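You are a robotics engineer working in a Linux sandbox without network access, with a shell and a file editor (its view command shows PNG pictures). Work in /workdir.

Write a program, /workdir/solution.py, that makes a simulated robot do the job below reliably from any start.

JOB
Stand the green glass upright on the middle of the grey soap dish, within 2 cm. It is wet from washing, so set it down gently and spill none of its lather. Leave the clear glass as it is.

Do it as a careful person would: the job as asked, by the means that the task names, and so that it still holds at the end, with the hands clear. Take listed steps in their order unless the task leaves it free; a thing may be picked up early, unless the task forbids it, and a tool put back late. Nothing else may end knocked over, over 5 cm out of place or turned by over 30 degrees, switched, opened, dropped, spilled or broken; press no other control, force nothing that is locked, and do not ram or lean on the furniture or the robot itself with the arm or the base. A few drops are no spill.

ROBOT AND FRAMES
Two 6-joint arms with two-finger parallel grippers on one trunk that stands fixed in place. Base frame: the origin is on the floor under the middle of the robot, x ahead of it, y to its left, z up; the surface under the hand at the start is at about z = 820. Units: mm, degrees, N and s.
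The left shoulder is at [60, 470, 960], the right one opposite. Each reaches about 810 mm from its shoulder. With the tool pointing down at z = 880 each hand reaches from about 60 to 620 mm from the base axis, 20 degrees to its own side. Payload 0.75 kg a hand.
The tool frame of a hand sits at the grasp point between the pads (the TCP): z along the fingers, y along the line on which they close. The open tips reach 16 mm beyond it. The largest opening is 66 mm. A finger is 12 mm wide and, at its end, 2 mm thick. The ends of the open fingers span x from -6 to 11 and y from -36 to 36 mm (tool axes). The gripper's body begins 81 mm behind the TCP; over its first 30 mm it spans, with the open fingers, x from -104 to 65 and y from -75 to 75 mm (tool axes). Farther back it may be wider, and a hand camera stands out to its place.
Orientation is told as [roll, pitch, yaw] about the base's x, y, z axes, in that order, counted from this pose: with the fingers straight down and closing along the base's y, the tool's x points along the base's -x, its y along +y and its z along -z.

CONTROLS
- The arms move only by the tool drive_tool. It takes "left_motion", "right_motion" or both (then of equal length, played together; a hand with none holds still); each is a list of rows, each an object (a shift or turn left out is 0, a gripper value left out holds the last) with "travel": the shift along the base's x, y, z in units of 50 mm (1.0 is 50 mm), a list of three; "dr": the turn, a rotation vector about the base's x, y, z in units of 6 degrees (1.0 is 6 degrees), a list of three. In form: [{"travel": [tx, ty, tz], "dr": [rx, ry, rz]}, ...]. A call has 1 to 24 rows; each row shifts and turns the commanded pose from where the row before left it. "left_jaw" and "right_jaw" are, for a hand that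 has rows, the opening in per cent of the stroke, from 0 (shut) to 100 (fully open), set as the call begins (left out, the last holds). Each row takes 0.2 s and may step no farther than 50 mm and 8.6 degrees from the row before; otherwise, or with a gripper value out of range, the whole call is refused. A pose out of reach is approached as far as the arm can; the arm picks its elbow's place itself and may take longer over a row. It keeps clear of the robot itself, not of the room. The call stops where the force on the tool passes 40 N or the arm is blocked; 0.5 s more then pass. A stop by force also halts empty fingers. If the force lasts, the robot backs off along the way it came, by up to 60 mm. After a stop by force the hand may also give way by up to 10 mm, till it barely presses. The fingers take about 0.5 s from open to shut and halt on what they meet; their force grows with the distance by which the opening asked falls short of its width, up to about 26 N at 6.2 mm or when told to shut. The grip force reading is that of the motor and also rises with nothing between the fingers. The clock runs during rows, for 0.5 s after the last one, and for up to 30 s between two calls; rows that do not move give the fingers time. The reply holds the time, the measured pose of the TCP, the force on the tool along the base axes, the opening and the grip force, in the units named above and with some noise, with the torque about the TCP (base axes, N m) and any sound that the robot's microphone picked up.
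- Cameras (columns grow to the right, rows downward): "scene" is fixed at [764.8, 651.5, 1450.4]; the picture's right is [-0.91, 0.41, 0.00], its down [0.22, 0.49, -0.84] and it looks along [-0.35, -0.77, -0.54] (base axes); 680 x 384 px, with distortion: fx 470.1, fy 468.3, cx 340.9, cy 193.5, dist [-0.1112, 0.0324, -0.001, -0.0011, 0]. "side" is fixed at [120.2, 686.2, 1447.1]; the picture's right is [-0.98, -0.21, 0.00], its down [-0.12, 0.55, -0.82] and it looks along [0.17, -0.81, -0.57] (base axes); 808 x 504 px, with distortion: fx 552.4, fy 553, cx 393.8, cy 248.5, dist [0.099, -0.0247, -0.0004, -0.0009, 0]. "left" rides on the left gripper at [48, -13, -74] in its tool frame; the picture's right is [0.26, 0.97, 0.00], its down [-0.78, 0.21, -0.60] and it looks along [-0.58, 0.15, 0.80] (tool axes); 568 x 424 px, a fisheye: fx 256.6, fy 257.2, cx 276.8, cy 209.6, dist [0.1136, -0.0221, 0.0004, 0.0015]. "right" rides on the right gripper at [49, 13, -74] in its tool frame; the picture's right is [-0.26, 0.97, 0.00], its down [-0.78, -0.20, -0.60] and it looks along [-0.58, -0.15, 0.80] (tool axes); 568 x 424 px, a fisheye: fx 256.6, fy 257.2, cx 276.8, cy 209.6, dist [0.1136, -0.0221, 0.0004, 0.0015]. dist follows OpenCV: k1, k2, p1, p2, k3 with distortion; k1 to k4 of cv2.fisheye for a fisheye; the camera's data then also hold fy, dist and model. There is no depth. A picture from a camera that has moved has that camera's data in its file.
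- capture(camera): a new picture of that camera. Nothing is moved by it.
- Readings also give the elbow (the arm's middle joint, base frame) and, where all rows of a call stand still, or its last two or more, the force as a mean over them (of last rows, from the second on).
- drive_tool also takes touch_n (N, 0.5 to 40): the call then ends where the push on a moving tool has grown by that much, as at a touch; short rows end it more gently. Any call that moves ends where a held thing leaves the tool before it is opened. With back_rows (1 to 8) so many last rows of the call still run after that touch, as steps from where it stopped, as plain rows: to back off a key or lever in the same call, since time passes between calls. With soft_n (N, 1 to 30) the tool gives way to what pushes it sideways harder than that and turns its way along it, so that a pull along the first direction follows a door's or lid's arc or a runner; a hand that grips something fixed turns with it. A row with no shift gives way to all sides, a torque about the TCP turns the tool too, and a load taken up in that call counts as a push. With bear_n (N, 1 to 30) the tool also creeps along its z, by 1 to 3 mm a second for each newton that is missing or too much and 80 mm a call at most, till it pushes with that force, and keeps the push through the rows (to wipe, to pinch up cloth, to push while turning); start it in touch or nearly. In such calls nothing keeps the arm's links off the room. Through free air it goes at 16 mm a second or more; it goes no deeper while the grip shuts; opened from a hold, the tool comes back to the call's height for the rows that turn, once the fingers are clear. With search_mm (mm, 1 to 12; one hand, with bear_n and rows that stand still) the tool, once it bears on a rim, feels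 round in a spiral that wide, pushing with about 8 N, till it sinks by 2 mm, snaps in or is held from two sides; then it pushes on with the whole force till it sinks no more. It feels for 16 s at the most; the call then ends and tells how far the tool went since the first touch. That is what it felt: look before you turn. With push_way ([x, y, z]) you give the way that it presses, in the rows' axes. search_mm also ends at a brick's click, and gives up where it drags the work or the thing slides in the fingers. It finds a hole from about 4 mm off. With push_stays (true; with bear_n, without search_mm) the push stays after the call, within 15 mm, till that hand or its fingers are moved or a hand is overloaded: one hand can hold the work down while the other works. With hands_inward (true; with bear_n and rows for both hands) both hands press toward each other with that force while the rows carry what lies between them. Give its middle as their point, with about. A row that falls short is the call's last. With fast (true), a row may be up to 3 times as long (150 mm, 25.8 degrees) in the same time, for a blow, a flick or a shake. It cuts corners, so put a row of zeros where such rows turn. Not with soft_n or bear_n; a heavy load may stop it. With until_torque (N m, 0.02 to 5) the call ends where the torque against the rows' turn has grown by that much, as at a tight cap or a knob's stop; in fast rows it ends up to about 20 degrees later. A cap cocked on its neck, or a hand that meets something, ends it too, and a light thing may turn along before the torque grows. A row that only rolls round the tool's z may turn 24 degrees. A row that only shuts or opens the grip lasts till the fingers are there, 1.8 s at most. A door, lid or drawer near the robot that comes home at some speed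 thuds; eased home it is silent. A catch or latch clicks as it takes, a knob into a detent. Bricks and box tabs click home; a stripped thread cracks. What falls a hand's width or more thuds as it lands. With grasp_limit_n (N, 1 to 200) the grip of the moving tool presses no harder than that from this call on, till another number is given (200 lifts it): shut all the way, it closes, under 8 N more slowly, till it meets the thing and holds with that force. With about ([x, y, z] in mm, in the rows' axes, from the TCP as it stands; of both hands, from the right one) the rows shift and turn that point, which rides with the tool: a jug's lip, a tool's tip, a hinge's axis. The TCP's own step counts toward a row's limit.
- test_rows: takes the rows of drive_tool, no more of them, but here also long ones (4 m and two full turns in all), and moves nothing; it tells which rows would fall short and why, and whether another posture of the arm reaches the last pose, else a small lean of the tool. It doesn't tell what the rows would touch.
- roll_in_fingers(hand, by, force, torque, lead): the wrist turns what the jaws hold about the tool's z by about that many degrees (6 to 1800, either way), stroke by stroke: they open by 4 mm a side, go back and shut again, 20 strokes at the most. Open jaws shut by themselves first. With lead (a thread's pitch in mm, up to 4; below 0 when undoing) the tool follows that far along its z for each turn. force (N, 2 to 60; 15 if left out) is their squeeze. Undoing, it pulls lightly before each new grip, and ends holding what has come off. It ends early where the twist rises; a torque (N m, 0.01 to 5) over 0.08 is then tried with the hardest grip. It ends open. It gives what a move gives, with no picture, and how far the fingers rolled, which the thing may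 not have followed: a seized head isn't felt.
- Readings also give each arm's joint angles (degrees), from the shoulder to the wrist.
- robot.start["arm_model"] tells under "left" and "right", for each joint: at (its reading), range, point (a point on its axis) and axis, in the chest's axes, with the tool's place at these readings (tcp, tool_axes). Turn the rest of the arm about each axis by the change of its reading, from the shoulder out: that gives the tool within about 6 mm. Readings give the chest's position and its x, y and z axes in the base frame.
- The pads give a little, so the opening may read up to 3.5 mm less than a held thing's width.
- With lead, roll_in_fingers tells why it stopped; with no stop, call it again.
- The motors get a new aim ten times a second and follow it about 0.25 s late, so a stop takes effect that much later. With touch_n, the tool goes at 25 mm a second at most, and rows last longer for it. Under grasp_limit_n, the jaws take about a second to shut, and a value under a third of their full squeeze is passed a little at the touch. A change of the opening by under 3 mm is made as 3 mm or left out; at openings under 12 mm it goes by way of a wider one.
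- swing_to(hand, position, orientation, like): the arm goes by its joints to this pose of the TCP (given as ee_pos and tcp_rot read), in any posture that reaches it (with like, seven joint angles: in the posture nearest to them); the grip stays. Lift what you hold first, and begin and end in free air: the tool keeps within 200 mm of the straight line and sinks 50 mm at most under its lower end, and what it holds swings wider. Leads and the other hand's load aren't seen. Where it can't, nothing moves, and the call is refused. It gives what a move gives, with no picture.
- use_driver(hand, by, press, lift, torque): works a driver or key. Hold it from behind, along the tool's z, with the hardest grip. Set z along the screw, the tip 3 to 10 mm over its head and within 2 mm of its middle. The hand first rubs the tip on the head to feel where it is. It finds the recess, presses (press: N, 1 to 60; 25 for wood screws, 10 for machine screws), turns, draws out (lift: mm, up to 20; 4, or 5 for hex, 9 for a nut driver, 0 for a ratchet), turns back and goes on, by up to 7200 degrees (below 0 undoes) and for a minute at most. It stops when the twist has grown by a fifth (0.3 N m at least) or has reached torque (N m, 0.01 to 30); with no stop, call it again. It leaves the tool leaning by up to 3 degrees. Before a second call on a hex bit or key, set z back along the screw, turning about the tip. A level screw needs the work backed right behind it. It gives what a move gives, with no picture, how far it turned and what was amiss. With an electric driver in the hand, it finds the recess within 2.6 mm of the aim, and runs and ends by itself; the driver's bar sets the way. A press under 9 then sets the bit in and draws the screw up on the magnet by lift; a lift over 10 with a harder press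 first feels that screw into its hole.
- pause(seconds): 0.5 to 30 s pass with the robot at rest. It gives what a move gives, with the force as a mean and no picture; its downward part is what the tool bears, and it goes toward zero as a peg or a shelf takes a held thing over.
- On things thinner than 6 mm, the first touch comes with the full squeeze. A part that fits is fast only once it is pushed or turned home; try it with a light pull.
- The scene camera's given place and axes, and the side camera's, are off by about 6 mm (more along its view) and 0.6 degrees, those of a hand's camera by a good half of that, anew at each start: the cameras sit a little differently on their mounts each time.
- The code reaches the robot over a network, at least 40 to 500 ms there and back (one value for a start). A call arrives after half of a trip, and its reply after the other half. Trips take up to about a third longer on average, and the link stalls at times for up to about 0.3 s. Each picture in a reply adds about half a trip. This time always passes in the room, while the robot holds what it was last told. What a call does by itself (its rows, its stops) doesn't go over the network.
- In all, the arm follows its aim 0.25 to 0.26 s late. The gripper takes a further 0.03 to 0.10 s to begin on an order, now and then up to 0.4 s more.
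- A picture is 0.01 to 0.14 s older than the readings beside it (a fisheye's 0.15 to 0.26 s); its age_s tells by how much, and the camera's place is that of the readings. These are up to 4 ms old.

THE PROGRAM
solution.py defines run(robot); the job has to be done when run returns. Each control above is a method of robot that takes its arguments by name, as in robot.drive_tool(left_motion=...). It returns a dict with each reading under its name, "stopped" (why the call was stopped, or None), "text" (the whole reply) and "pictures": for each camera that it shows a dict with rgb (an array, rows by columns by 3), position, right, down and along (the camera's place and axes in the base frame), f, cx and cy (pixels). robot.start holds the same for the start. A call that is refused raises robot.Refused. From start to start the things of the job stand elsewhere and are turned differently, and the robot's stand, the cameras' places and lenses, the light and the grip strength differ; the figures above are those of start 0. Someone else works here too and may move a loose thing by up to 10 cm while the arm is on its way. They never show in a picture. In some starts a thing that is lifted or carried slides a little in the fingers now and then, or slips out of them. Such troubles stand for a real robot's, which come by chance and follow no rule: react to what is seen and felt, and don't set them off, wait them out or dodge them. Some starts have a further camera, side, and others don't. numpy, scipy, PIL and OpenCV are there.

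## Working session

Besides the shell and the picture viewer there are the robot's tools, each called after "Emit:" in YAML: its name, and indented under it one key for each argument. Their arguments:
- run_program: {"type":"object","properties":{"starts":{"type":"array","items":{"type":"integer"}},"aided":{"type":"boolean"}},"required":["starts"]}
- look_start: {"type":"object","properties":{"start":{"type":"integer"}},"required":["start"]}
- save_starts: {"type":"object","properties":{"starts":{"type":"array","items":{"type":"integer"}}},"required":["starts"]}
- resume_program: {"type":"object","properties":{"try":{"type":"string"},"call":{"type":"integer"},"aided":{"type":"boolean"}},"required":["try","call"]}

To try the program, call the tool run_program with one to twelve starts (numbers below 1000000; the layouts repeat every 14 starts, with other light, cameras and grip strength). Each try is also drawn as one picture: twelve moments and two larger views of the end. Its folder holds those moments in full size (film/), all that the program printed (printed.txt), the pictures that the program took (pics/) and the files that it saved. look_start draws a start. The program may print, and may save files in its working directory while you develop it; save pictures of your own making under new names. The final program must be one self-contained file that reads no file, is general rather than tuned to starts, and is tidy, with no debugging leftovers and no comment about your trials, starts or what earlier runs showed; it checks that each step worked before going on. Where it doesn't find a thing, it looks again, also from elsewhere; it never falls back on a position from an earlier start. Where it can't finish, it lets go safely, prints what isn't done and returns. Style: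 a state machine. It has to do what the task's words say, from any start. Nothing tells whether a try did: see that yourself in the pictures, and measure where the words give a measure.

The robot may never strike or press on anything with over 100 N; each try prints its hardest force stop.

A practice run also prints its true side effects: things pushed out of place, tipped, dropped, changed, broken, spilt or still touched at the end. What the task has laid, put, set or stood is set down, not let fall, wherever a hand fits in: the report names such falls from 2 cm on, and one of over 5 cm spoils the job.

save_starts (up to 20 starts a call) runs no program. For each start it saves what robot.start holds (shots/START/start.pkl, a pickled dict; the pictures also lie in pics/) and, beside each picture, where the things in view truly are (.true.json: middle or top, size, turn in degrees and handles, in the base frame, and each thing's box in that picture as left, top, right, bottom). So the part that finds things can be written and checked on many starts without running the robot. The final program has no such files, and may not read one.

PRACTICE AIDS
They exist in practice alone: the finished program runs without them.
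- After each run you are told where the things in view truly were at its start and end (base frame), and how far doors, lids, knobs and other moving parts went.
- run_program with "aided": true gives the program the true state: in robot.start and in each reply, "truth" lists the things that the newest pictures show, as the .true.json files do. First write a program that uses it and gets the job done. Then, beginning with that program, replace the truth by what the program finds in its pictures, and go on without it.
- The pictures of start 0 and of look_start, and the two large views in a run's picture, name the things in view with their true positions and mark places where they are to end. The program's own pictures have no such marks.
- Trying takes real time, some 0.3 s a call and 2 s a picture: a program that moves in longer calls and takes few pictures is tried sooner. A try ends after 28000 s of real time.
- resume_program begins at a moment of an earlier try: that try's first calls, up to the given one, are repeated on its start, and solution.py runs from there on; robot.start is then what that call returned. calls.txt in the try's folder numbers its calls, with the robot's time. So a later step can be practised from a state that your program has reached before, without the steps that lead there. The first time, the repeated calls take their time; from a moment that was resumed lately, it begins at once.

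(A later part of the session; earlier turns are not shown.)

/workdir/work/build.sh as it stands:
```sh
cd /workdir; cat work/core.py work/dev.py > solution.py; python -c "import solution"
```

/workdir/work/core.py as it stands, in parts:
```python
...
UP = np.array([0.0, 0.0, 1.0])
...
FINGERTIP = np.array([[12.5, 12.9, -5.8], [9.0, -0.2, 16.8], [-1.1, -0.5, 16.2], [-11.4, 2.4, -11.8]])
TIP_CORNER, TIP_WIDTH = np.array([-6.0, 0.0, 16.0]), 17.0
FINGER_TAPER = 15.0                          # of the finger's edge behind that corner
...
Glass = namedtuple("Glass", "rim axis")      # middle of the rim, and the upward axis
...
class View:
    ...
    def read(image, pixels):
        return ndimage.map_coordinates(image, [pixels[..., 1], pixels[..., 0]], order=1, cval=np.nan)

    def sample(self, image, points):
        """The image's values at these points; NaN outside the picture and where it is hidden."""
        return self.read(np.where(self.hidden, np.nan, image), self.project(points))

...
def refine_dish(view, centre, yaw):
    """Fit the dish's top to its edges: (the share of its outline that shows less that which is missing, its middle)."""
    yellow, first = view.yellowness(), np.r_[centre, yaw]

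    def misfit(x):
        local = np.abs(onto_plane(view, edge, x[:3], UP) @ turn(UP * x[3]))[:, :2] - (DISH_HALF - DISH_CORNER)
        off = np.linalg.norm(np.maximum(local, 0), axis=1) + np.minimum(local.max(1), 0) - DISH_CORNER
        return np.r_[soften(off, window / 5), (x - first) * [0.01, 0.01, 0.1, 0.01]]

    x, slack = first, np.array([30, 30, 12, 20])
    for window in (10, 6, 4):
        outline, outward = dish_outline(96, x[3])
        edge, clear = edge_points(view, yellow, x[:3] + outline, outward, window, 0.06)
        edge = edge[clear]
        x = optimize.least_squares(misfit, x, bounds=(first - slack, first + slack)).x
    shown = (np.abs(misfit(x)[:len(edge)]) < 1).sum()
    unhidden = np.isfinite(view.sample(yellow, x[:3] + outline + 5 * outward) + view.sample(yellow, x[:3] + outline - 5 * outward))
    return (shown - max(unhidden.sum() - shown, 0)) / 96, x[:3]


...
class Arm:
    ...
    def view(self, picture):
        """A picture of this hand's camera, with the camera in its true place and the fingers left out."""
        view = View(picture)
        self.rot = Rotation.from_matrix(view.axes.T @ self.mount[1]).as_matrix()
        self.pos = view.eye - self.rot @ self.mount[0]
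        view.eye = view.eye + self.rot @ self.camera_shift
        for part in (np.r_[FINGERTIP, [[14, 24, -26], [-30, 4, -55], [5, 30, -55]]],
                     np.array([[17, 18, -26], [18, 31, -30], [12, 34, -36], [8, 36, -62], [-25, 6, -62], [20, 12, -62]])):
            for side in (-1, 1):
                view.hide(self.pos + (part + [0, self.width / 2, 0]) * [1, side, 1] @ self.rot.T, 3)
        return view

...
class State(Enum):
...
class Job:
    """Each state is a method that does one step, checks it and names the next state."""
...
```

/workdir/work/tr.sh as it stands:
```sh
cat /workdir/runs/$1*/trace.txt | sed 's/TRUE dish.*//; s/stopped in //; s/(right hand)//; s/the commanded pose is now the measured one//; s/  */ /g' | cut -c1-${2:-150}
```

```bash
cd /workdir/work; python - <<'E'
s=open('core.py').read()
a='''    unhidden = np.isfinite(view.sample(yellow, x[:3] + outline + 5 * outward) + view.sample(yellow, x[:3] + outline - 5 * outward))
'''
b='''    unhidden = np.isfinite([view.sample(yellow, x[:3] + outline + side * outward) for side in (-5, 5)]).all(0)
'''
assert a in s; s=s.replace(a,b)
a='''        for part in (np.r_[FINGERTIP, [[14, 24, -26], [-30, 4, -55], [5, 30, -55]]],
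                     np.array([[17, 18, -26], [18, 31, -30], [12, 34, -36], [8, 36, -62], [-25, 6, -62], [20, 12, -62]])):
'''
b='''        for part in FINGER_HULLS:
'''
assert a in s; s=s.replace(a,b)
a='''TIP_CORNER, TIP_WIDTH ='''
b='''FINGER_HULLS = (np.r_[FINGERTIP, [[14, 24, -26], [-30, 4, -55], [5, 30, -55]]],
                np.array([[17, 18, -26], [18, 31, -30], [12, 34, -36], [8, 36, -62], [-25, 6, -62], [20, 12, -62]]))
TIP_CORNER, TIP_WIDTH ='''
assert s.count(a)==1; s=s.replace(a,b)
open('core.py','w').write(s)
E
awk 'length>120{print FILENAME": "FNR": "length}' core.py
python - <<'E'
import ast,re
s=open('/workdir/work/core.py').read()
t=ast.parse(s)
names=set()
for n in ast.walk(t):
    if isinstance(n,(ast.FunctionDef,ast.ClassDef)): names.add(n.name)
for n in t.body:
    if isinstance(n,ast.Assign):
        for m in ast.walk(n.targets[0]):
            if isinstance(m,ast.Name): names.add(m.id)
for n in sorted(names):
    c=len(re.findall(r'\b'+n+r'\b',s))
    if c<2: print(n,c)
E
sh build.sh; tail -3 ../solution.py | cut -c1-80
```

```text
approach 1
finish 1
give_up 1
grip 1
hover 1
plan 1
recover 1
search 1
straddle 1
survey 1
verify 1
    try: Job(P).run()
    finally:
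        P.note('END'); pickle.dump((robot.start,P.log),open('log.pkl','wb')); G[
```

Emit:
run_program:
  starts: [60,61,62,63,64,65,66,67,68,69,70,71]
  aided: false

```text
start 60: the program ran to its end; ended at 85 s after 53 calls; force stops 0; side effects: none; picture: runs/025_start60/film.png
truly, at the start (base frame, mm): glass middle [682.0, -403.0, 857.0], turned 62.0 degrees; soap dish middle [322.0, 171.0, 832.0], turned 70.0 degrees; microfibre cloth middle [534.0, -427.0, 827.0], its own corners [[467.0, -348.0, 821.0], [465.0, -361.0, 823.0], [461.0, -359.0, 827.0], [472.0, -351.0, 831.0]], 27% lying open
truly, at the end (base frame, mm): glass middle [321.0, 166.0, 867.0], turned 115.0 degrees; soap dish middle [322.0, 171.0, 832.0], turned 70.0 degrees; white lid middle [585.0, 445.0, 1030.0], turned -60.0 degrees; water bottle middle [585.0, 445.0, 926.0], turned -60.0 degrees; microfibre cloth middle [534.0, -427.0, 827.0], its own corners [[467.0, -348.0, 821.0], [465.0, -361.0, 823.0], [461.0, -359.0, 827.0], [472.0, -351.0, 831.0]], 27% lying open; dish soap pump middle [673.0, 499.0, 991.0], slid to -0.0 (shut 0.0, open 15.0); top right drawer middle [431.0, 420.0, 664.0], slid to 0.0 (shut 0.0, open 380.0); notice card middle [477.0, -620.0, 820.0], turned -90.0 degrees
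truly, parts that move: dish soap pump slides from 0 (shut) to 15 (open) mm: -0 at the start, -0 to -0 on the way, -0 at the end; top right drawer slides from 0 (shut) to 380 (open) mm: 0 at the start, 0 to 0 on the way, 0 at the end; foam soap pump slides from 0 (shut) to 15 (open) mm: -0 at the start, -0 to -0 on the way, -0 at the end; socket lid turns from 0 (shut) to 100 (open) degrees: -0 at the start, -0 to -0 on the way, -0 at the end; tap lever turns from 0 (shut) to 25 (open) degrees: -0 at the start, -0 to -0 on the way, -0 at the end; temperature lever turns from -45 (shut) to 45 (open) degrees: -3 at the start, -3 to -3 on the way, -3 at the end; drain stopper turns from 0 (shut) to 90 (open) degrees: 90 at the start, 90 to 90 on the way, 90 at the end
The green glass stands on the soap dish, 5 mm from its middle.

start 61: the program ran to its end; ended at 90 s after 55 calls; force stops 0; side effects: none; picture: runs/025_start61/film.png
truly, at the start (base frame, mm): glass middle [671.0, -386.0, 857.0], turned 28.0 degrees; soap dish middle [324.0, 156.0, 832.0], turned 178.0 degrees; microfibre cloth middle [534.0, -427.0, 827.0], its own corners [[467.0, -348.0, 821.0], [465.0, -361.0, 823.0], [461.0, -359.0, 827.0], [472.0, -351.0, 831.0]], 27% lying open; notice card middle [477.0, -620.0, 820.0], turned -90.0 degrees; glass middle [685.0, -509.0, 862.0], turned -90.0 degrees
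truly, at the end (base frame, mm): glass middle [323.0, 157.0, 867.0], turned 79.0 degrees; soap dish middle [324.0, 156.0, 832.0], turned 178.0 degrees; white lid middle [585.0, 445.0, 1030.0], turned -60.0 degrees; water bottle middle [585.0, 445.0, 926.0], turned -60.0 degrees; microfibre cloth middle [534.0, -427.0, 827.0], its own corners [[467.0, -348.0, 821.0], [465.0, -361.0, 823.0], [461.0, -359.0, 827.0], [472.0, -351.0, 831.0]], 27% lying open; dish soap pump middle [673.0, 499.0, 991.0], slid to -0.0 (shut 0.0, open 15.0); top right drawer middle [431.0, 420.0, 664.0], slid to 0.0 (shut 0.0, open 380.0); notice card middle [477.0, -620.0, 820.0], turned -90.0 degrees
truly, parts that move: dish soap pump slides from 0 (shut) to 15 (open) mm: -0 at the start, -0 to -0 on the way, -0 at the end; foam soap pump slides from 0 (shut) to 15 (open) mm: -0 at the start, -0 to -0 on the way, -0 at the end; socket lid turns from 0 (shut) to 100 (open) degrees: -0 at the start, -0 to -0 on the way, -0 at the end; tap lever turns from 0 (shut) to 25 (open) degrees: -0 at the start, -0 to -0 on the way, -0 at the end; temperature lever turns from -45 (shut) to 45 (open) degrees: -3 at the start, -3 to -3 on the way, -3 at the end; drain stopper turns from 0 (shut) to 90 (open) degrees: 90 at the start, 90 to 90 on the way, 90 at the end; top right drawer slides from 0 (shut) to 380 (open) mm: 0 at the start, 0 to 0 on the way, 0 at the end
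The green glass stands on the soap dish, 1 mm from its middle.

start 62: the program ran to its end; ended at 143 s after 78 calls; force stops 2, the hardest at 40 N; side effects: none; picture: runs/025_start62/film.png
truly, at the start (base frame, mm): glass middle [786.0, -393.0, 857.0], turned -138.0 degrees; soap dish middle [422.0, 159.0, 832.0], turned -126.0 degrees; microfibre cloth middle [534.0, -427.0, 827.0], its own corners [[467.0, -348.0, 821.0], [465.0, -361.0, 823.0], [461.0, -359.0, 827.0], [472.0, -351.0, 831.0]], 27% lying open; drain stopper middle [628.0, -98.0, 669.0], turned to 90.0 degrees (shut 0.0, open 90.0)
truly, at the end (base frame, mm): glass middle [424.0, 160.0, 867.0], turned -72.0 degrees; soap dish middle [422.0, 159.0, 832.0], turned -126.0 degrees; white lid middle [585.0, 445.0, 1030.0], turned -60.0 degrees; water bottle middle [585.0, 445.0, 926.0], turned -60.0 degrees; microfibre cloth middle [534.0, -427.0, 827.0], its own corners [[467.0, -348.0, 821.0], [465.0, -361.0, 823.0], [461.0, -359.0, 827.0], [472.0, -351.0, 831.0]], 27% lying open; dish soap pump middle [673.0, 499.0, 991.0], slid to -0.0 (shut 0.0, open 15.0); notice card middle [477.0, -620.0, 820.0], turned -90.0 degrees
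truly, parts that move: drain stopper turns from 0 (shut) to 90 (open) degrees: 90 at the start, 90 to 90 on the way, 90 at the end; dish soap pump slides from 0 (shut) to 15 (open) mm: -0 at the start, -0 to -0 on the way, -0 at the end; tap lever turns from 0 (shut) to 25 (open) degrees: -0 at the start, -0 to -0 on the way, -0 at the end; temperature lever turns from -45 (shut) to 45 (open) degrees: -3 at the start, -3 to -3 on the way, -3 at the end; foam soap pump slides from 0 (shut) to 15 (open) mm: -0 at the start, -0 to -0 on the way, -0 at the end; socket lid turns from 0 (shut) to 100 (open) degrees: -0 at the start, -0 to -0 on the way, -0 at the end
The green glass stands on the soap dish, 3 mm from its middle.

start 63: the program ran to its end; ended at 117 s after 80 calls; force stops 0; side effects: none; picture: runs/025_start63/film.png
truly, at the start (base frame, mm): glass middle [734.0, -397.0, 857.0], turned -80.0 degrees; soap dish middle [423.0, 261.0, 832.0], turned -18.0 degrees; microfibre cloth middle [584.0, -427.0, 827.0], its own corners [[517.0, -348.0, 821.0], [515.0, -361.0, 823.0], [511.0, -359.0, 827.0], [522.0, -351.0, 831.0]], 27% lying open; white lid middle [635.0, 445.0, 1030.0], turned -60.0 degrees
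truly, at the end (base frame, mm): glass middle [426.0, 262.0, 867.0], turned 5.0 degrees; soap dish middle [423.0, 261.0, 832.0], turned -18.0 degrees; white lid middle [635.0, 445.0, 1030.0], turned -60.0 degrees; water bottle middle [635.0, 445.0, 926.0], turned -60.0 degrees; microfibre cloth middle [584.0, -427.0, 827.0], its own corners [[517.0, -348.0, 821.0], [515.0, -361.0, 823.0], [511.0, -359.0, 827.0], [522.0, -351.0, 831.0]], 27% lying open
truly, parts that move: drain stopper turns from 0 (shut) to 90 (open) degrees: 90 at the start, 90 to 90 on the way, 90 at the end; tap lever turns from 0 (shut) to 25 (open) degrees: -0 at the start, -0 to -0 on the way, -0 at the end; foam soap pump slides from 0 (shut) to 15 (open) mm: -0 at the start, -0 to -0 on the way, -0 at the end; temperature lever turns from -45 (shut) to 45 (open) degrees: -3 at the start, -3 to -3 on the way, -3 at the end; socket lid turns from 0 (shut) to 100 (open) degrees: -0 at the start, -0 to -0 on the way, -0 at the end; dish soap pump slides from 0 (shut) to 15 (open) mm: -0 at the start, -0 to -0 on the way, -0 at the end
The green glass stands on the soap dish, 4 mm from its middle.

start 64: the program ran to its end; ended at 83 s after 54 calls; force stops 0; side effects: none; picture: runs/025_start64/film.png
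truly, at the start (base frame, mm): glass middle [673.0, -403.0, 857.0], turned 102.0 degrees; soap dish middle [327.0, 234.0, 832.0], turned 24.0 degrees; microfibre cloth middle [534.0, -427.0, 827.0], its own corners [[467.0, -348.0, 821.0], [465.0, -361.0, 823.0], [461.0, -359.0, 827.0], [472.0, -351.0, 831.0]], 27% lying open; glass middle [685.0, -514.0, 862.0], turned -90.0 degrees; notice card middle [477.0, -620.0, 820.0], turned -90.0 degrees; white lid middle [585.0, 445.0, 1030.0], turned -60.0 degrees
truly, at the end (base frame, mm): glass middle [328.0, 232.0, 867.0], turned 175.0 degrees; soap dish middle [327.0, 234.0, 832.0], turned 24.0 degrees; white lid middle [585.0, 445.0, 1030.0], turned -60.0 degrees; water bottle middle [585.0, 445.0, 926.0], turned -60.0 degrees; microfibre cloth middle [534.0, -427.0, 827.0], its own corners [[467.0, -348.0, 821.0], [465.0, -361.0, 823.0], [461.0, -359.0, 827.0], [472.0, -351.0, 831.0]], 27% lying open; dish soap pump middle [673.0, 499.0, 991.0], slid to -0.0 (shut 0.0, open 15.0); top right drawer middle [431.0, 420.0, 664.0], slid to 0.0 (shut 0.0, open 380.0); notice card middle [477.0, -620.0, 820.0], turned -90.0 degrees
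truly, parts that move: dish soap pump slides from 0 (shut) to 15 (open) mm: -0 at the start, -0 to -0 on the way, -0 at the end; foam soap pump slides from 0 (shut) to 15 (open) mm: -0 at the start, -0 to -0 on the way, -0 at the end; socket lid turns from 0 (shut) to 100 (open) degrees: -0 at the start, -0 to -0 on the way, -0 at the end; tap lever turns from 0 (shut) to 25 (open) degrees: -0 at the start, -0 to -0 on the way, -0 at the end; temperature lever turns from -45 (shut) to 45 (open) degrees: -3 at the start, -3 to -3 on the way, -3 at the end; drain stopper turns from 0 (shut) to 90 (open) degrees: 90 at the start, 90 to 90 on the way, 90 at the end; top right drawer slides from 0 (shut) to 380 (open) mm: 0 at the start, 0 to 0 on the way, 0 at the end
The green glass stands on the soap dish, 4 mm from its middle.

start 65: the program ran to its end; ended at 136 s after 78 calls; force stops 0; side effects: none; picture: runs/025_start65/film.png
truly, at the start (base frame, mm): glass middle [761.0, -399.0, 857.0], turned 164.0 degrees; soap dish middle [424.0, 213.0, 832.0], turned 16.0 degrees
truly, at the end (base frame, mm): glass middle [424.0, 216.0, 867.0], turned -120.0 degrees; soap dish middle [424.0, 213.0, 832.0], turned 16.0 degrees; white lid middle [635.0, 445.0, 1030.0], turned -60.0 degrees; water bottle middle [635.0, 445.0, 926.0], turned -60.0 degrees; microfibre cloth middle [584.0, -427.0, 827.0], its own corners [[517.0, -348.0, 821.0], [515.0, -361.0, 823.0], [511.0, -359.0, 827.0], [522.0, -351.0, 831.0]], 27% lying open
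truly, parts that move: drain stopper turns from 0 (shut) to 90 (open) degrees: 90 at the start, 90 to 90 on the way, 90 at the end; tap lever turns from 0 (shut) to 25 (open) degrees: -0 at the start, -0 to -0 on the way, -0 at the end; temperature lever turns from -45 (shut) to 45 (open) degrees: -3 at the start, -3 to -3 on the way, -3 at the end; foam soap pump slides from 0 (shut) to 15 (open) mm: -0 at the start, -0 to -0 on the way, -0 at the end; socket lid turns from 0 (shut) to 100 (open) degrees: -0 at the start, -0 to -0 on the way, -0 at the end; dish soap pump slides from 0 (shut) to 15 (open) mm: -0 at the start, -0 to -0 on the way, -0 at the end
The green glass stands on the soap dish, 5 mm from its middle.

start 66: the program ran to its end; ended at 90 s after 59 calls; force stops 0; side effects: none; picture: runs/025_start66/film.png
truly, at the start (base frame, mm): glass middle [690.0, -383.0, 857.0], turned -103.0 degrees; soap dish middle [338.0, 235.0, 832.0], turned -33.0 degrees; microfibre cloth middle [534.0, -427.0, 827.0], its own corners [[467.0, -348.0, 821.0], [465.0, -361.0, 823.0], [461.0, -359.0, 827.0], [472.0, -351.0, 831.0]], 27% lying open; glass middle [685.0, -511.0, 862.0], turned -90.0 degrees; notice card middle [477.0, -620.0, 820.0], turned -90.0 degrees
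truly, at the end (base frame, mm): glass middle [339.0, 242.0, 867.0], turned -42.0 degrees; soap dish middle [338.0, 235.0, 832.0], turned -33.0 degrees; white lid middle [585.0, 445.0, 1030.0], turned -60.0 degrees; water bottle middle [585.0, 445.0, 926.0], turned -60.0 degrees; microfibre cloth middle [534.0, -427.0, 827.0], its own corners [[467.0, -348.0, 821.0], [465.0, -361.0, 823.0], [461.0, -359.0, 827.0], [472.0, -351.0, 831.0]], 27% lying open; dish soap pump middle [673.0, 499.0, 991.0], slid to -0.0 (shut 0.0, open 15.0); top right drawer middle [431.0, 420.0, 664.0], slid to 0.0 (shut 0.0, open 380.0); notice card middle [477.0, -620.0, 820.0], turned -90.0 degrees
truly, parts that move: dish soap pump slides from 0 (shut) to 15 (open) mm: -0 at the start, -0 to -0 on the way, -0 at the end; top right drawer slides from 0 (shut) to 380 (open) mm: 0 at the start, 0 to 0 on the way, 0 at the end; foam soap pump slides from 0 (shut) to 15 (open) mm: -0 at the start, -0 to -0 on the way, -0 at the end; socket lid turns from 0 (shut) to 100 (open) degrees: -0 at the start, -0 to -0 on the way, -0 at the end; tap lever turns from 0 (shut) to 25 (open) degrees: -0 at the start, -0 to -0 on the way, -0 at the end; temperature lever turns from -45 (shut) to 45 (open) degrees: -3 at the start, -3 to -3 on the way, -3 at the end; drain stopper turns from 0 (shut) to 90 (open) degrees: 90 at the start, 90 to 90 on the way, 90 at the end
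The green glass stands on the soap dish, 8 mm from its middle.

start 67: the program ran to its end; ended at 189 s after 107 calls; force stops 0; side effects: none; picture: runs/025_start67/film.png
truly, at the start (base frame, mm): glass middle [731.0, -375.0, 857.0], turned -164.0 degrees; soap dish middle [305.0, 147.0, 832.0], turned 67.0 degrees; microfibre cloth middle [534.0, -427.0, 827.0], its own corners [[467.0, -348.0, 821.0], [465.0, -361.0, 823.0], [461.0, -359.0, 827.0], [472.0, -351.0, 831.0]], 27% lying open
truly, at the end (base frame, mm): glass middle [312.0, 148.0, 867.0], turned -89.0 degrees; soap dish middle [305.0, 147.0, 832.0], turned 67.0 degrees; white lid middle [585.0, 445.0, 1030.0], turned -60.0 degrees; water bottle middle [585.0, 445.0, 926.0], turned -60.0 degrees; microfibre cloth middle [534.0, -427.0, 827.0], its own corners [[467.0, -348.0, 821.0], [465.0, -361.0, 823.0], [461.0, -359.0, 827.0], [472.0, -351.0, 831.0]], 27% lying open; dish soap pump middle [673.0, 499.0, 991.0], slid to -0.0 (shut 0.0, open 15.0); top right drawer middle [431.0, 420.0, 664.0], slid to 0.0 (shut 0.0, open 380.0); notice card middle [477.0, -620.0, 820.0], turned -90.0 degrees
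truly, parts that move: dish soap pump slides from 0 (shut) to 15 (open) mm: -0 at the start, -0 to -0 on the way, -0 at the end; top right drawer slides from 0 (shut) to 380 (open) mm: 0 at the start, 0 to 0 on the way, 0 at the end; tap lever turns from 0 (shut) to 25 (open) degrees: -0 at the start, -0 to -0 on the way, -0 at the end; drain stopper turns from 0 (shut) to 90 (open) degrees: 90 at the start, 90 to 90 on the way, 90 at the end; temperature lever turns from -45 (shut) to 45 (open) degrees: -3 at the start, -3 to -3 on the way, -3 at the end; foam soap pump slides from 0 (shut) to 15 (open) mm: -0 at the start, -0 to -0 on the way, -0 at the end; socket lid turns from 0 (shut) to 100 (open) degrees: -0 at the start, -0 to -0 on the way, -0 at the end
The green glass stands on the soap dish, 8 mm from its middle.

start 68: the program ran to its end; ended at 82 s after 55 calls; force stops 0; side effects: none; picture: runs/025_start68/film.png
truly, at the start (base frame, mm): glass middle [667.0, -365.0, 857.0], turned -92.0 degrees; soap dish middle [297.0, 150.0, 832.0], turned -27.0 degrees; microfibre cloth middle [534.0, -427.0, 827.0], its own corners [[467.0, -348.0, 821.0], [465.0, -361.0, 823.0], [461.0, -359.0, 827.0], [472.0, -351.0, 831.0]], 27% lying open
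truly, at the end (base frame, mm): glass middle [297.0, 150.0, 867.0], turned -41.0 degrees; soap dish middle [297.0, 150.0, 832.0], turned -27.0 degrees; white lid middle [585.0, 445.0, 1030.0], turned -60.0 degrees; water bottle middle [585.0, 445.0, 926.0], turned -60.0 degrees; microfibre cloth middle [534.0, -427.0, 827.0], its own corners [[467.0, -348.0, 821.0], [465.0, -361.0, 823.0], [461.0, -359.0, 827.0], [472.0, -351.0, 831.0]], 27% lying open; dish soap pump middle [673.0, 499.0, 991.0], slid to -0.0 (shut 0.0, open 15.0); top right drawer middle [431.0, 420.0, 664.0], slid to 0.0 (shut 0.0, open 380.0); notice card middle [477.0, -620.0, 820.0], turned -90.0 degrees
truly, parts that move: dish soap pump slides from 0 (shut) to 15 (open) mm: -0 at the start, -0 to -0 on the way, -0 at the end; top right drawer slides from 0 (shut) to 380 (open) mm: 0 at the start, 0 to 0 on the way, 0 at the end; foam soap pump slides from 0 (shut) to 15 (open) mm: -0 at the start, -0 to -0 on the way, -0 at the end; socket lid turns from 0 (shut) to 100 (open) degrees: -0 at the start, -0 to -0 on the way, -0 at the end; tap lever turns from 0 (shut) to 25 (open) degrees: -0 at the start, -0 to -0 on the way, -0 at the end; temperature lever turns from -45 (shut) to 45 (open) degrees: -3 at the start, -3 to -3 on the way, -3 at the end; drain stopper turns from 0 (shut) to 90 (open) degrees: 90 at the start, 90 to 90 on the way, 90 at the end
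The green glass stands on the soap dish, 1 mm from its middle.

start 69: the program ran to its end; ended at 116 s after 79 calls; force stops 0; side effects: none; picture: runs/025_start69/film.png
truly, at the start (base frame, mm): glass middle [761.0, -395.0, 857.0], turned -89.0 degrees; soap dish middle [367.0, 212.0, 832.0], turned 107.0 degrees; microfibre cloth middle [534.0, -427.0, 827.0], its own corners [[467.0, -348.0, 821.0], [465.0, -361.0, 823.0], [461.0, -359.0, 827.0], [472.0, -351.0, 831.0]], 27% lying open; notice card middle [477.0, -620.0, 820.0], turned -90.0 degrees; glass middle [685.0, -533.0, 862.0], turned -90.0 degrees; white lid middle [585.0, 445.0, 1030.0], turned -60.0 degrees; water bottle middle [585.0, 445.0, 926.0], turned -60.0 degrees
truly, at the end (base frame, mm): glass middle [366.0, 211.0, 867.0], turned -7.0 degrees; soap dish middle [367.0, 212.0, 832.0], turned 108.0 degrees; white lid middle [585.0, 445.0, 1030.0], turned -60.0 degrees; water bottle middle [585.0, 445.0, 926.0], turned -60.0 degrees; microfibre cloth middle [534.0, -427.0, 827.0], its own corners [[467.0, -348.0, 821.0], [465.0, -361.0, 823.0], [461.0, -359.0, 827.0], [472.0, -351.0, 831.0]], 27% lying open; dish soap pump middle [673.0, 499.0, 991.0], slid to -0.0 (shut 0.0, open 15.0); top right drawer middle [431.0, 420.0, 664.0], slid to 0.0 (shut 0.0, open 380.0); notice card middle [477.0, -620.0, 820.0], turned -90.0 degrees
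truly, parts that move: dish soap pump slides from 0 (shut) to 15 (open) mm: -0 at the start, -0 to -0 on the way, -0 at the end; top right drawer slides from 0 (shut) to 380 (open) mm: 0 at the start, 0 to 0 on the way, 0 at the end; foam soap pump slides from 0 (shut) to 15 (open) mm: -0 at the start, -0 to -0 on the way, -0 at the end; socket lid turns from 0 (shut) to 100 (open) degrees: -0 at the start, -0 to -0 on the way, -0 at the end; tap lever turns from 0 (shut) to 25 (open) degrees: -0 at the start, -0 to -0 on the way, -0 at the end; temperature lever turns from -45 (shut) to 45 (open) degrees: -3 at the start, -3 to -3 on the way, -3 at the end; drain stopper turns from 0 (shut) to 90 (open) degrees: 90 at the start, 90 to 90 on the way, 90 at the end
The green glass stands on the soap dish, 1 mm from its middle.

start 70: the program ran to its end; ended at 80 s after 51 calls; force stops 0; side effects: none; picture: runs/025_start70/film.png
truly, at the start (base frame, mm): glass middle [694.0, -426.0, 857.0], turned -161.0 degrees; soap dish middle [301.0, 194.0, 832.0], turned -100.0 degrees; microfibre cloth middle [534.0, -477.0, 827.0], its own corners [[467.0, -398.0, 821.0], [465.0, -411.0, 823.0], [461.0, -409.0, 827.0], [472.0, -401.0, 831.0]], 27% lying open; white lid middle [585.0, 395.0, 1030.0], turned -60.0 degrees; water bottle middle [585.0, 395.0, 926.0], turned -60.0 degrees
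truly, at the end (base frame, mm): glass middle [299.0, 190.0, 867.0], turned -115.0 degrees; soap dish middle [301.0, 194.0, 832.0], turned -100.0 degrees; white lid middle [585.0, 395.0, 1030.0], turned -60.0 degrees; water bottle middle [585.0, 395.0, 926.0], turned -60.0 degrees; microfibre cloth middle [534.0, -477.0, 827.0], its own corners [[467.0, -398.0, 821.0], [465.0, -411.0, 823.0], [461.0, -409.0, 827.0], [472.0, -401.0, 831.0]], 27% lying open; dish soap pump middle [673.0, 449.0, 991.0], slid to -0.0 (shut 0.0, open 15.0); top right drawer middle [431.0, 370.0, 664.0], slid to 0.0 (shut 0.0, open 380.0); paper bag middle [572.0, 597.0, 881.0]; dish soap bottle middle [675.0, 455.0, 889.0], turned -70.0 degrees
truly, parts that move: dish soap pump slides from 0 (shut) to 15 (open) mm: -0 at the start, -0 to -0 on the way, -0 at the end; top right drawer slides from 0 (shut) to 380 (open) mm: 0 at the start, 0 to 0 on the way, 0 at the end; foam soap pump slides from 0 (shut) to 15 (open) mm: -0 at the start, -0 to -0 on the way, -0 at the end; socket lid turns from 0 (shut) to 100 (open) degrees: -0 at the start, -0 to -0 on the way, -0 at the end; tap lever turns from 0 (shut) to 25 (open) degrees: -0 at the start, -0 to -0 on the way, -0 at the end; temperature lever turns from -45 (shut) to 45 (open) degrees: -3 at the start, -3 to -3 on the way, -3 at the end; drain stopper turns from 0 (shut) to 90 (open) degrees: 90 at the start, 90 to 90 on the way, 90 at the end
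The green glass stands on the soap dish, 4 mm from its middle.

start 71: the program ran to its end; ended at 93 s after 55 calls; force stops 0; side effects: none; picture: runs/025_start71/film.png
truly, at the start (base frame, mm): glass middle [686.0, -400.0, 857.0], turned 21.0 degrees; soap dish middle [320.0, 156.0, 832.0], turned 82.0 degrees; microfibre cloth middle [534.0, -427.0, 827.0], its own corners [[467.0, -348.0, 821.0], [465.0, -361.0, 823.0], [461.0, -359.0, 827.0], [472.0, -351.0, 831.0]], 27% lying open; white lid middle [585.0, 445.0, 1030.0], turned -60.0 degrees; water bottle middle [585.0, 445.0, 926.0], turned -60.0 degrees
truly, at the end (base frame, mm): glass middle [316.0, 153.0, 867.0], turned 65.0 degrees; soap dish middle [320.0, 156.0, 832.0], turned 83.0 degrees; white lid middle [585.0, 445.0, 1030.0], turned -60.0 degrees; water bottle middle [585.0, 445.0, 926.0], turned -60.0 degrees; microfibre cloth middle [534.0, -427.0, 827.0], its own corners [[467.0, -348.0, 821.0], [465.0, -361.0, 823.0], [461.0, -359.0, 827.0], [472.0, -351.0, 831.0]], 27% lying open; dish soap pump middle [673.0, 499.0, 991.0], slid to -0.0 (shut 0.0, open 15.0); top right drawer middle [431.0, 420.0, 664.0], slid to 0.0 (shut 0.0, open 380.0); notice card middle [477.0, -620.0, 820.0], turned -90.0 degrees
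truly, parts that move: dish soap pump slides from 0 (shut) to 15 (open) mm: -0 at the start, -0 to -0 on the way, -0 at the end; top right drawer slides from 0 (shut) to 380 (open) mm: 0 at the start, 0 to 0 on the way, 0 at the end; foam soap pump slides from 0 (shut) to 15 (open) mm: -0 at the start, -0 to -0 on the way, -0 at the end; socket lid turns from 0 (shut) to 100 (open) degrees: -0 at the start, -0 to -0 on the way, -0 at the end; tap lever turns from 0 (shut) to 25 (open) degrees: -0 at the start, -0 to -0 on the way, -0 at the end; temperature lever turns from -45 (shut) to 45 (open) degrees: -3 at the start, -3 to -3 on the way, -3 at the end; drain stopper turns from 0 (shut) to 90 (open) degrees: 90 at the start, 90 to 90 on the way, 90 at the end
The green glass stands on the soap dish, 4 mm from its middle.
```

```bash
cd /workdir/work; sh tr.sh 025_start67 140 | grep -v "cap " | grep -v "goal" ; echo; sh tr.sh 025_start63 140 | grep -v "cap " | grep -v goal | head -24
```

```text
 0.0 SURVEY
 0.0 PLAN
 4.1 APPROACH right [ 305.1 -180.1 1077.4] w 65.9 tilt 25 elbow 81
 11.9 glass q0.85 mid [ 729.5 -376.3 848.4] axis [ 1.1 -2.8] d [ 4.3 -2.2 -8.6]
 11.9 PLAN right [ 665.1 -372.2 942.3] w 36.0 tilt 25 elbow 59
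 11.9 APPROACH right [ 665.1 -372.2 942.3] w 36.0 tilt 30 elbow 59
 14.6 glass q0.85 mid [ 730.3 -375.9 847.9] axis [ 1.1 -3.2] d [ 0.8 0.2 -0.5]
 14.6 HOVER right [ 664.6 -375.9 944.7] w 36.0 tilt 30 elbow 68
 17.3 glass q0.87 mid [ 731.1 -377.1 848.3] axis [ 1.2 -3. ] d [ 0.9 -1.1 0.4]
 17.3 STRADDLE right [ 681.4 -363.6 918.4] w 36.0 tilt 30 elbow 65
 20.9 glass q0.86 mid [ 731.8 -378.9 849.7] axis [ 1.7 -3.6] d [ 1.1 -2.2 1.4]
 23.2 GRIP right [ 711.2 -355.1 871.7] w 36.0 tilt 30 elbow 54
 27.1 LIFT right [ 711.2 -355.5 872. ] w 6.1 tilt 30 elbow 54
 27.1 held [ 0.1 36.5 -8.9] [ 26.1 16.7 -48.2]
 28.8 glass q0.76 mid [ 738.7 -380.2 860.1] axis [-5. -1.2] d [2. 1.7 4. ]
 28.8 ALIGN right [ 711.3 -356.6 878.2] w 6.1 tilt 30 elbow 52
 35.2 LOWER right [ 677.5 -359.8 886.1] w 6.1 tilt 30 elbow 61
 42.0 RELEASE right [ 680.9 -360.1 873.7] w 6.1 tilt 30 elbow 62
 42.0 off [ 4. -0.2 3.2]
 47.5 PLAN right [ 644.1 -384.2 955.4] w 36.0 tilt 30 elbow 70
 47.5 APPROACH right [ 644.1 -384.2 955.4] w 36.0 tilt 15 elbow 70
 49.4 glass q0.88 mid [ 708.5 -379.1 849.4] axis [ 1.2 -2.7] d [ 3.1 4.1 -3.7]
 49.4 HOVER right [ 649.9 -379.3 953.6] w 36.0 tilt 15 elbow 54
 52.3 glass q0.88 mid [ 709.8 -380.9 850.3] axis [ 1.3 -2.9] d [ 1.4 -1.8 0.9]
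 52.3 STRADDLE right [ 664.9 -373.6 916.5] w 36.0 tilt 15 elbow 52
 55.7 glass q0.87 mid [ 711.3 -383.4 850.4] axis [ 1.4 -2. ] d [ 1.7 -2. 0.1]
 55.7 GRIP right [ 680.3 -368.1 865.4] w 36.0 tilt 15 elbow 49
 61.0 LIFT right [ 679.1 -367.9 864.9] w 4.5 tilt 15 elbow 49
 61.0 held [ 2.1 40. -15. ] [ 13.3 14. -53.9]
 64.0 glass q0.40 NONE
 64.0 ALIGN right [ 680.2 -368.7 907.4] w 4.5 tilt 15 elbow 41
 69.4 LOWER right [ 674.8 -366.2 918. ] w 4.3 tilt 15 elbow 47
 81.3 RELEASE right [ 672.5 -370. 862.8] w 4.3 tilt 15 elbow 54
 81.3 off [-0.3 -2. -2.5]
 87.0 PLAN right [ 645.8 -383.7 948.3] w 36.3 tilt 15 elbow 57
 87.0 APPROACH right [ 645.8 -383.7 948.3] w 36.3 tilt 15 elbow 57
 88.4 glass q0.86 mid [ 710.4 -378.2 849.6] axis [ 1.2 -2.6] d [7.1 6.8 1.4]
 88.4 PLAN right [ 649.8 -385.1 951.6] w 36.3 tilt 15 elbow 55
 88.4 APPROACH right [ 649.8 -385.1 951.6] w 36.3 tilt 20 elbow 55
 91.0 glass q0.86 mid [ 709.9 -378.5 849.2] axis [ 1.5 -3.1] d [-0.3 -0.6 -0.5]
 91.0 HOVER right [ 654. -375.4 946.4] w 36.3 tilt 20 elbow 59
 93.8 glass q0.87 mid [ 711.1 -379.7 849.7] axis [ 1.6 -3.1] d [ 1.3 -1.2 0.5]
 93.8 STRADDLE right [ 665.1 -370.8 917.2] w 36.3 tilt 20 elbow 58
 97.6 glass q0.86 mid [ 712.9 -382.1 849.9] axis [ 1.4 -2.4] d [ 1.7 -2. 0.2]
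 97.6 GRIP right [ 685.8 -362.1 864.5] w 36.3 tilt 20 elbow 53
 102.5 LIFT right [ 684.9 -362.2 864.9] w 6.4 tilt 20 elbow 52
 102.5 held [ 2.6 39.4 -15.6] [ 18. 14.3 -52.5]
 105.5 glass q0.60 mid [ 714.3 -382.6 896.7] axis [-2.9 -0.4] d [-1.5 2. 5. ]
 105.5 CARRY right [ 685.3 -363.5 906.7] w 6.4 tilt 20 elbow 46
 112.5 glass q0.65 mid [396.2 -29.9 905.5] axis [ 1.8 -1.7] d [ 0.3 -0.1 -0.1]
 112.5 ALIGN right [362.6 -36. 917.8] w 6.2 tilt 20 elbow 84
 117.8 LOWER right [364.2 -36.1 910.2] w 6.2 tilt 20 elbow 84
 127.9 RELEASE right [362.2 -35.8 865.9] w 6.2 tilt 20 elbow 88
 127.9 off [-1.1 0. -3.5]
 133.5 PLAN right [359.6 -64.2 954.3] w 36.5 tilt 20 elbow 88
 137.9 APPROACH left [ 298.6 311.5 1066.6] w 65.9 tilt 0 elbow 104
 141.1 glass q0.96 mid [398. -18.3 853.8] axis [-2.8 -1.2] d [-0.9 11.3 0.2]
 141.1 HOVER left [360.9 13.8 940.5] w 36.0 tilt 0 elbow 66
 143.9 glass q0.93 mid [396.7 -17.8 853. ] axis [-2.8 -1. ] d [-1.3 0.6 -0.8]
 143.9 STRADDLE left [372. 19.4 923.4] w 36.0 tilt 0 elbow 69
 147.5 glass q0.91 mid [393.9 -19.4 853.5] axis [-2.3 -1.1] d [-2.5 -1.6 0.6]
 150.0 GRIP left [372.7 8.6 867.9] w 36.0 tilt 0 elbow 71
 154.4 LIFT left [373.1 8.2 867.6] w 3.7 tilt 0 elbow 71
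 154.4 held [ -0. -38.9 -15.9] [ 2.8 -11.4 -56.1]
 157.1 glass q0.87 mid [393.8 -21.4 894.8] axis [-3.2 0. ] d [-1.8 -1. 1. ]
 157.1 CARRY left [373.8 8.4 908.3] w 3.7 tilt 0 elbow 66
 157.1 SIGHT left [373.8 8.4 908.3] w 3.7 tilt 0 elbow 66
 161.1 glass q0.83 mid [331.9 99.3 910.6] axis [-3.1 0.6] d [-0.4 0.2 0.7]
 161.1 dish [305.2 147. 843.2] share 0.48
 161.1 ALIGN left [311.7 128.3 922.6] w 3.7 tilt 0 elbow 106
 167.1 LOWER left [286.4 176.5 909.9] w 3.7 tilt 0 elbow 118
 176.7 RELEASE left [286.8 176. 876.7] w 3.7 tilt 0 elbow 122
 176.7 off [ 0.5 -0.6 -2. ]
 182.3 VERIFY left [275.3 188.4 971.3] w 36.6 tilt 0 elbow 116
 184.3 glass q0.66 mid [319.6 149.1 862.7] axis [-3.7 -1.3] d [11.5 0.5 -1.8]
 184.3 dish [310. 148.3 842.4] share 0.61
 184.3 FINISH left [ 255.3 194.3 1046.4] w 65.8 tilt 0 elbow 106
 188.7 END

 0.0 SURVEY
 0.0 PLAN
 3.4 APPROACH right [ 345. -237.5 1097.5] w 66.0 tilt 30 elbow 80
 10.9 glass q0.86 mid [ 733.5 -395.6 850.2] axis [-1.2 2.7] d [-5.3 12.2 -6.9]
 10.9 HOVER right [ 670.6 -399.9 941.2] w 36.0 tilt 30 elbow 65
 13.0 glass q0.89 mid [ 734.5 -392.6 852.2] axis [-1.3 2.7] d [1. 3. 2.]
 13.0 STRADDLE right [ 683.7 -378.5 920.2] w 36.0 tilt 30 elbow 64
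 15.5 glass q0.90 mid [ 733.3 -391. 852.6] axis [-0.7 3.1] d [-0.8 1.9 0.3]
 17.9 GRIP right [ 713.1 -363.2 877.3] w 36.0 tilt 30 elbow 54
 21.0 LIFT right [ 712.5 -363.2 875.9] w 8.1 tilt 30 elbow 54
 21.0 held [-1.5 34.3 -7. ] [ 29.9 10.8 -47.6]
 22.4 glass q0.75 mid [ 734.8 -392.6 858.1] axis [0.1 6.1] d [3.9 0.5 1.3]
 22.4 ALIGN right [ 710.9 -363.4 881.8] w 8.1 tilt 30 elbow 53
 25.9 LOWER right [ 680.7 -363.7 892.5] w 8.1 tilt 30 elbow 68
 32.0 RELEASE right [ 684.8 -363.8 875.6] w 7.8 tilt 30 elbow 69
 32.0 off [ 3. 0.8 -1. ]
 36.6 PLAN right [ 640.2 -385.5 956. ] w 36.0 tilt 30 elbow 79
 36.6 APPROACH right [ 640.2 -385.5 956. ] w 36.0 tilt 15 elbow 79
 38.6 glass q0.84 mid [ 711.9 -401.5 851.7] axis [-1.1 3.4] d [ 3.2 -9.7 -0.4]
 38.6 HOVER right [ 652.5 -382.5 948.9] w 36.0 tilt 15 elbow 53
 40.5 glass q0.85 mid [ 712. -399.3 851.7] axis [-0.9 3.4] d [0.2 2.2 0. ]
 40.5 STRADDLE right [ 664.9 -391.2 919.8] w 36.0 tilt 15 elbow 52
 43.2 glass q0.81 mid [ 712.3 -396. 852.3] axis [-0.1 4.2] d [0.8 3.8 0.6]
 44.6 GRIP right [ 682. -375.3 868.3] w 36.0 tilt 15 elbow 47
```

View /workdir/runs/025_start67/film.png

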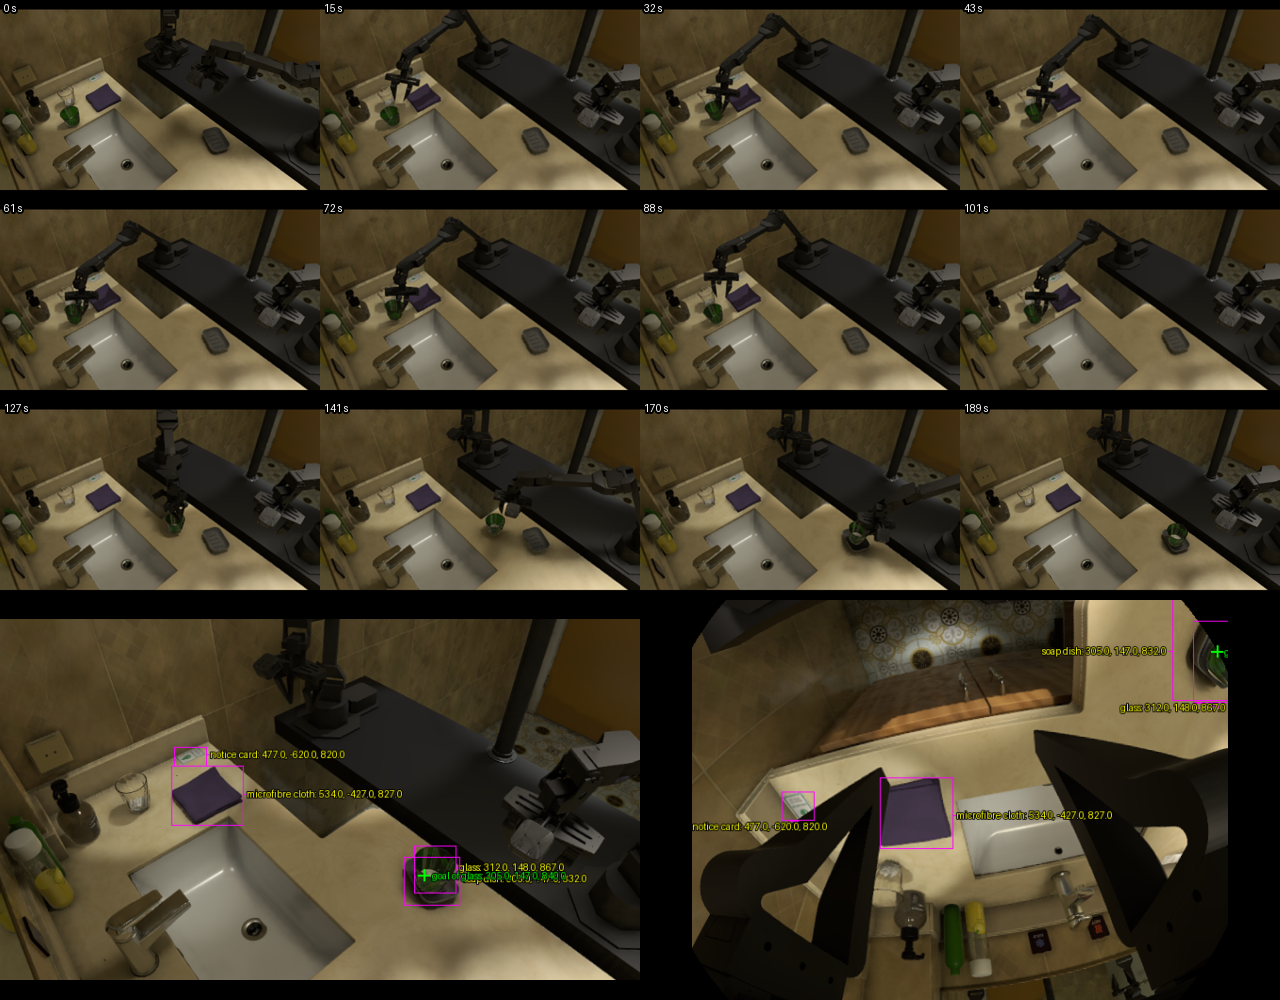

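```bash
cd /workdir/work; cat core.py dev.py > ../solution.py; cat >> ../solution.py <<'E'

_survey = Job.survey
def _off_survey(self):
    s = _survey(self)
    if self.visits[State.SURVEY] == 1 and s is State.PLAN:
        k = int(abs(self.robot.start["left_ee_pos"][0]) * 10) % 4
        dg = [(-85, 20, 0), (-20, 90, 0), (-60, -60, 0), (-65, 65, 0)][k]
        dd = [(90, 20, 0), (-20, 90, 0), (70, -60, 0), (-65, 65, 0)][k]
        self.glass = Glass(self.glass.rim + dg, UP); self.dish = self.dish + dd
        print("offset", dg, dd)
    return s
Job.survey = _off_survey
E
```

```text
(no output)
```

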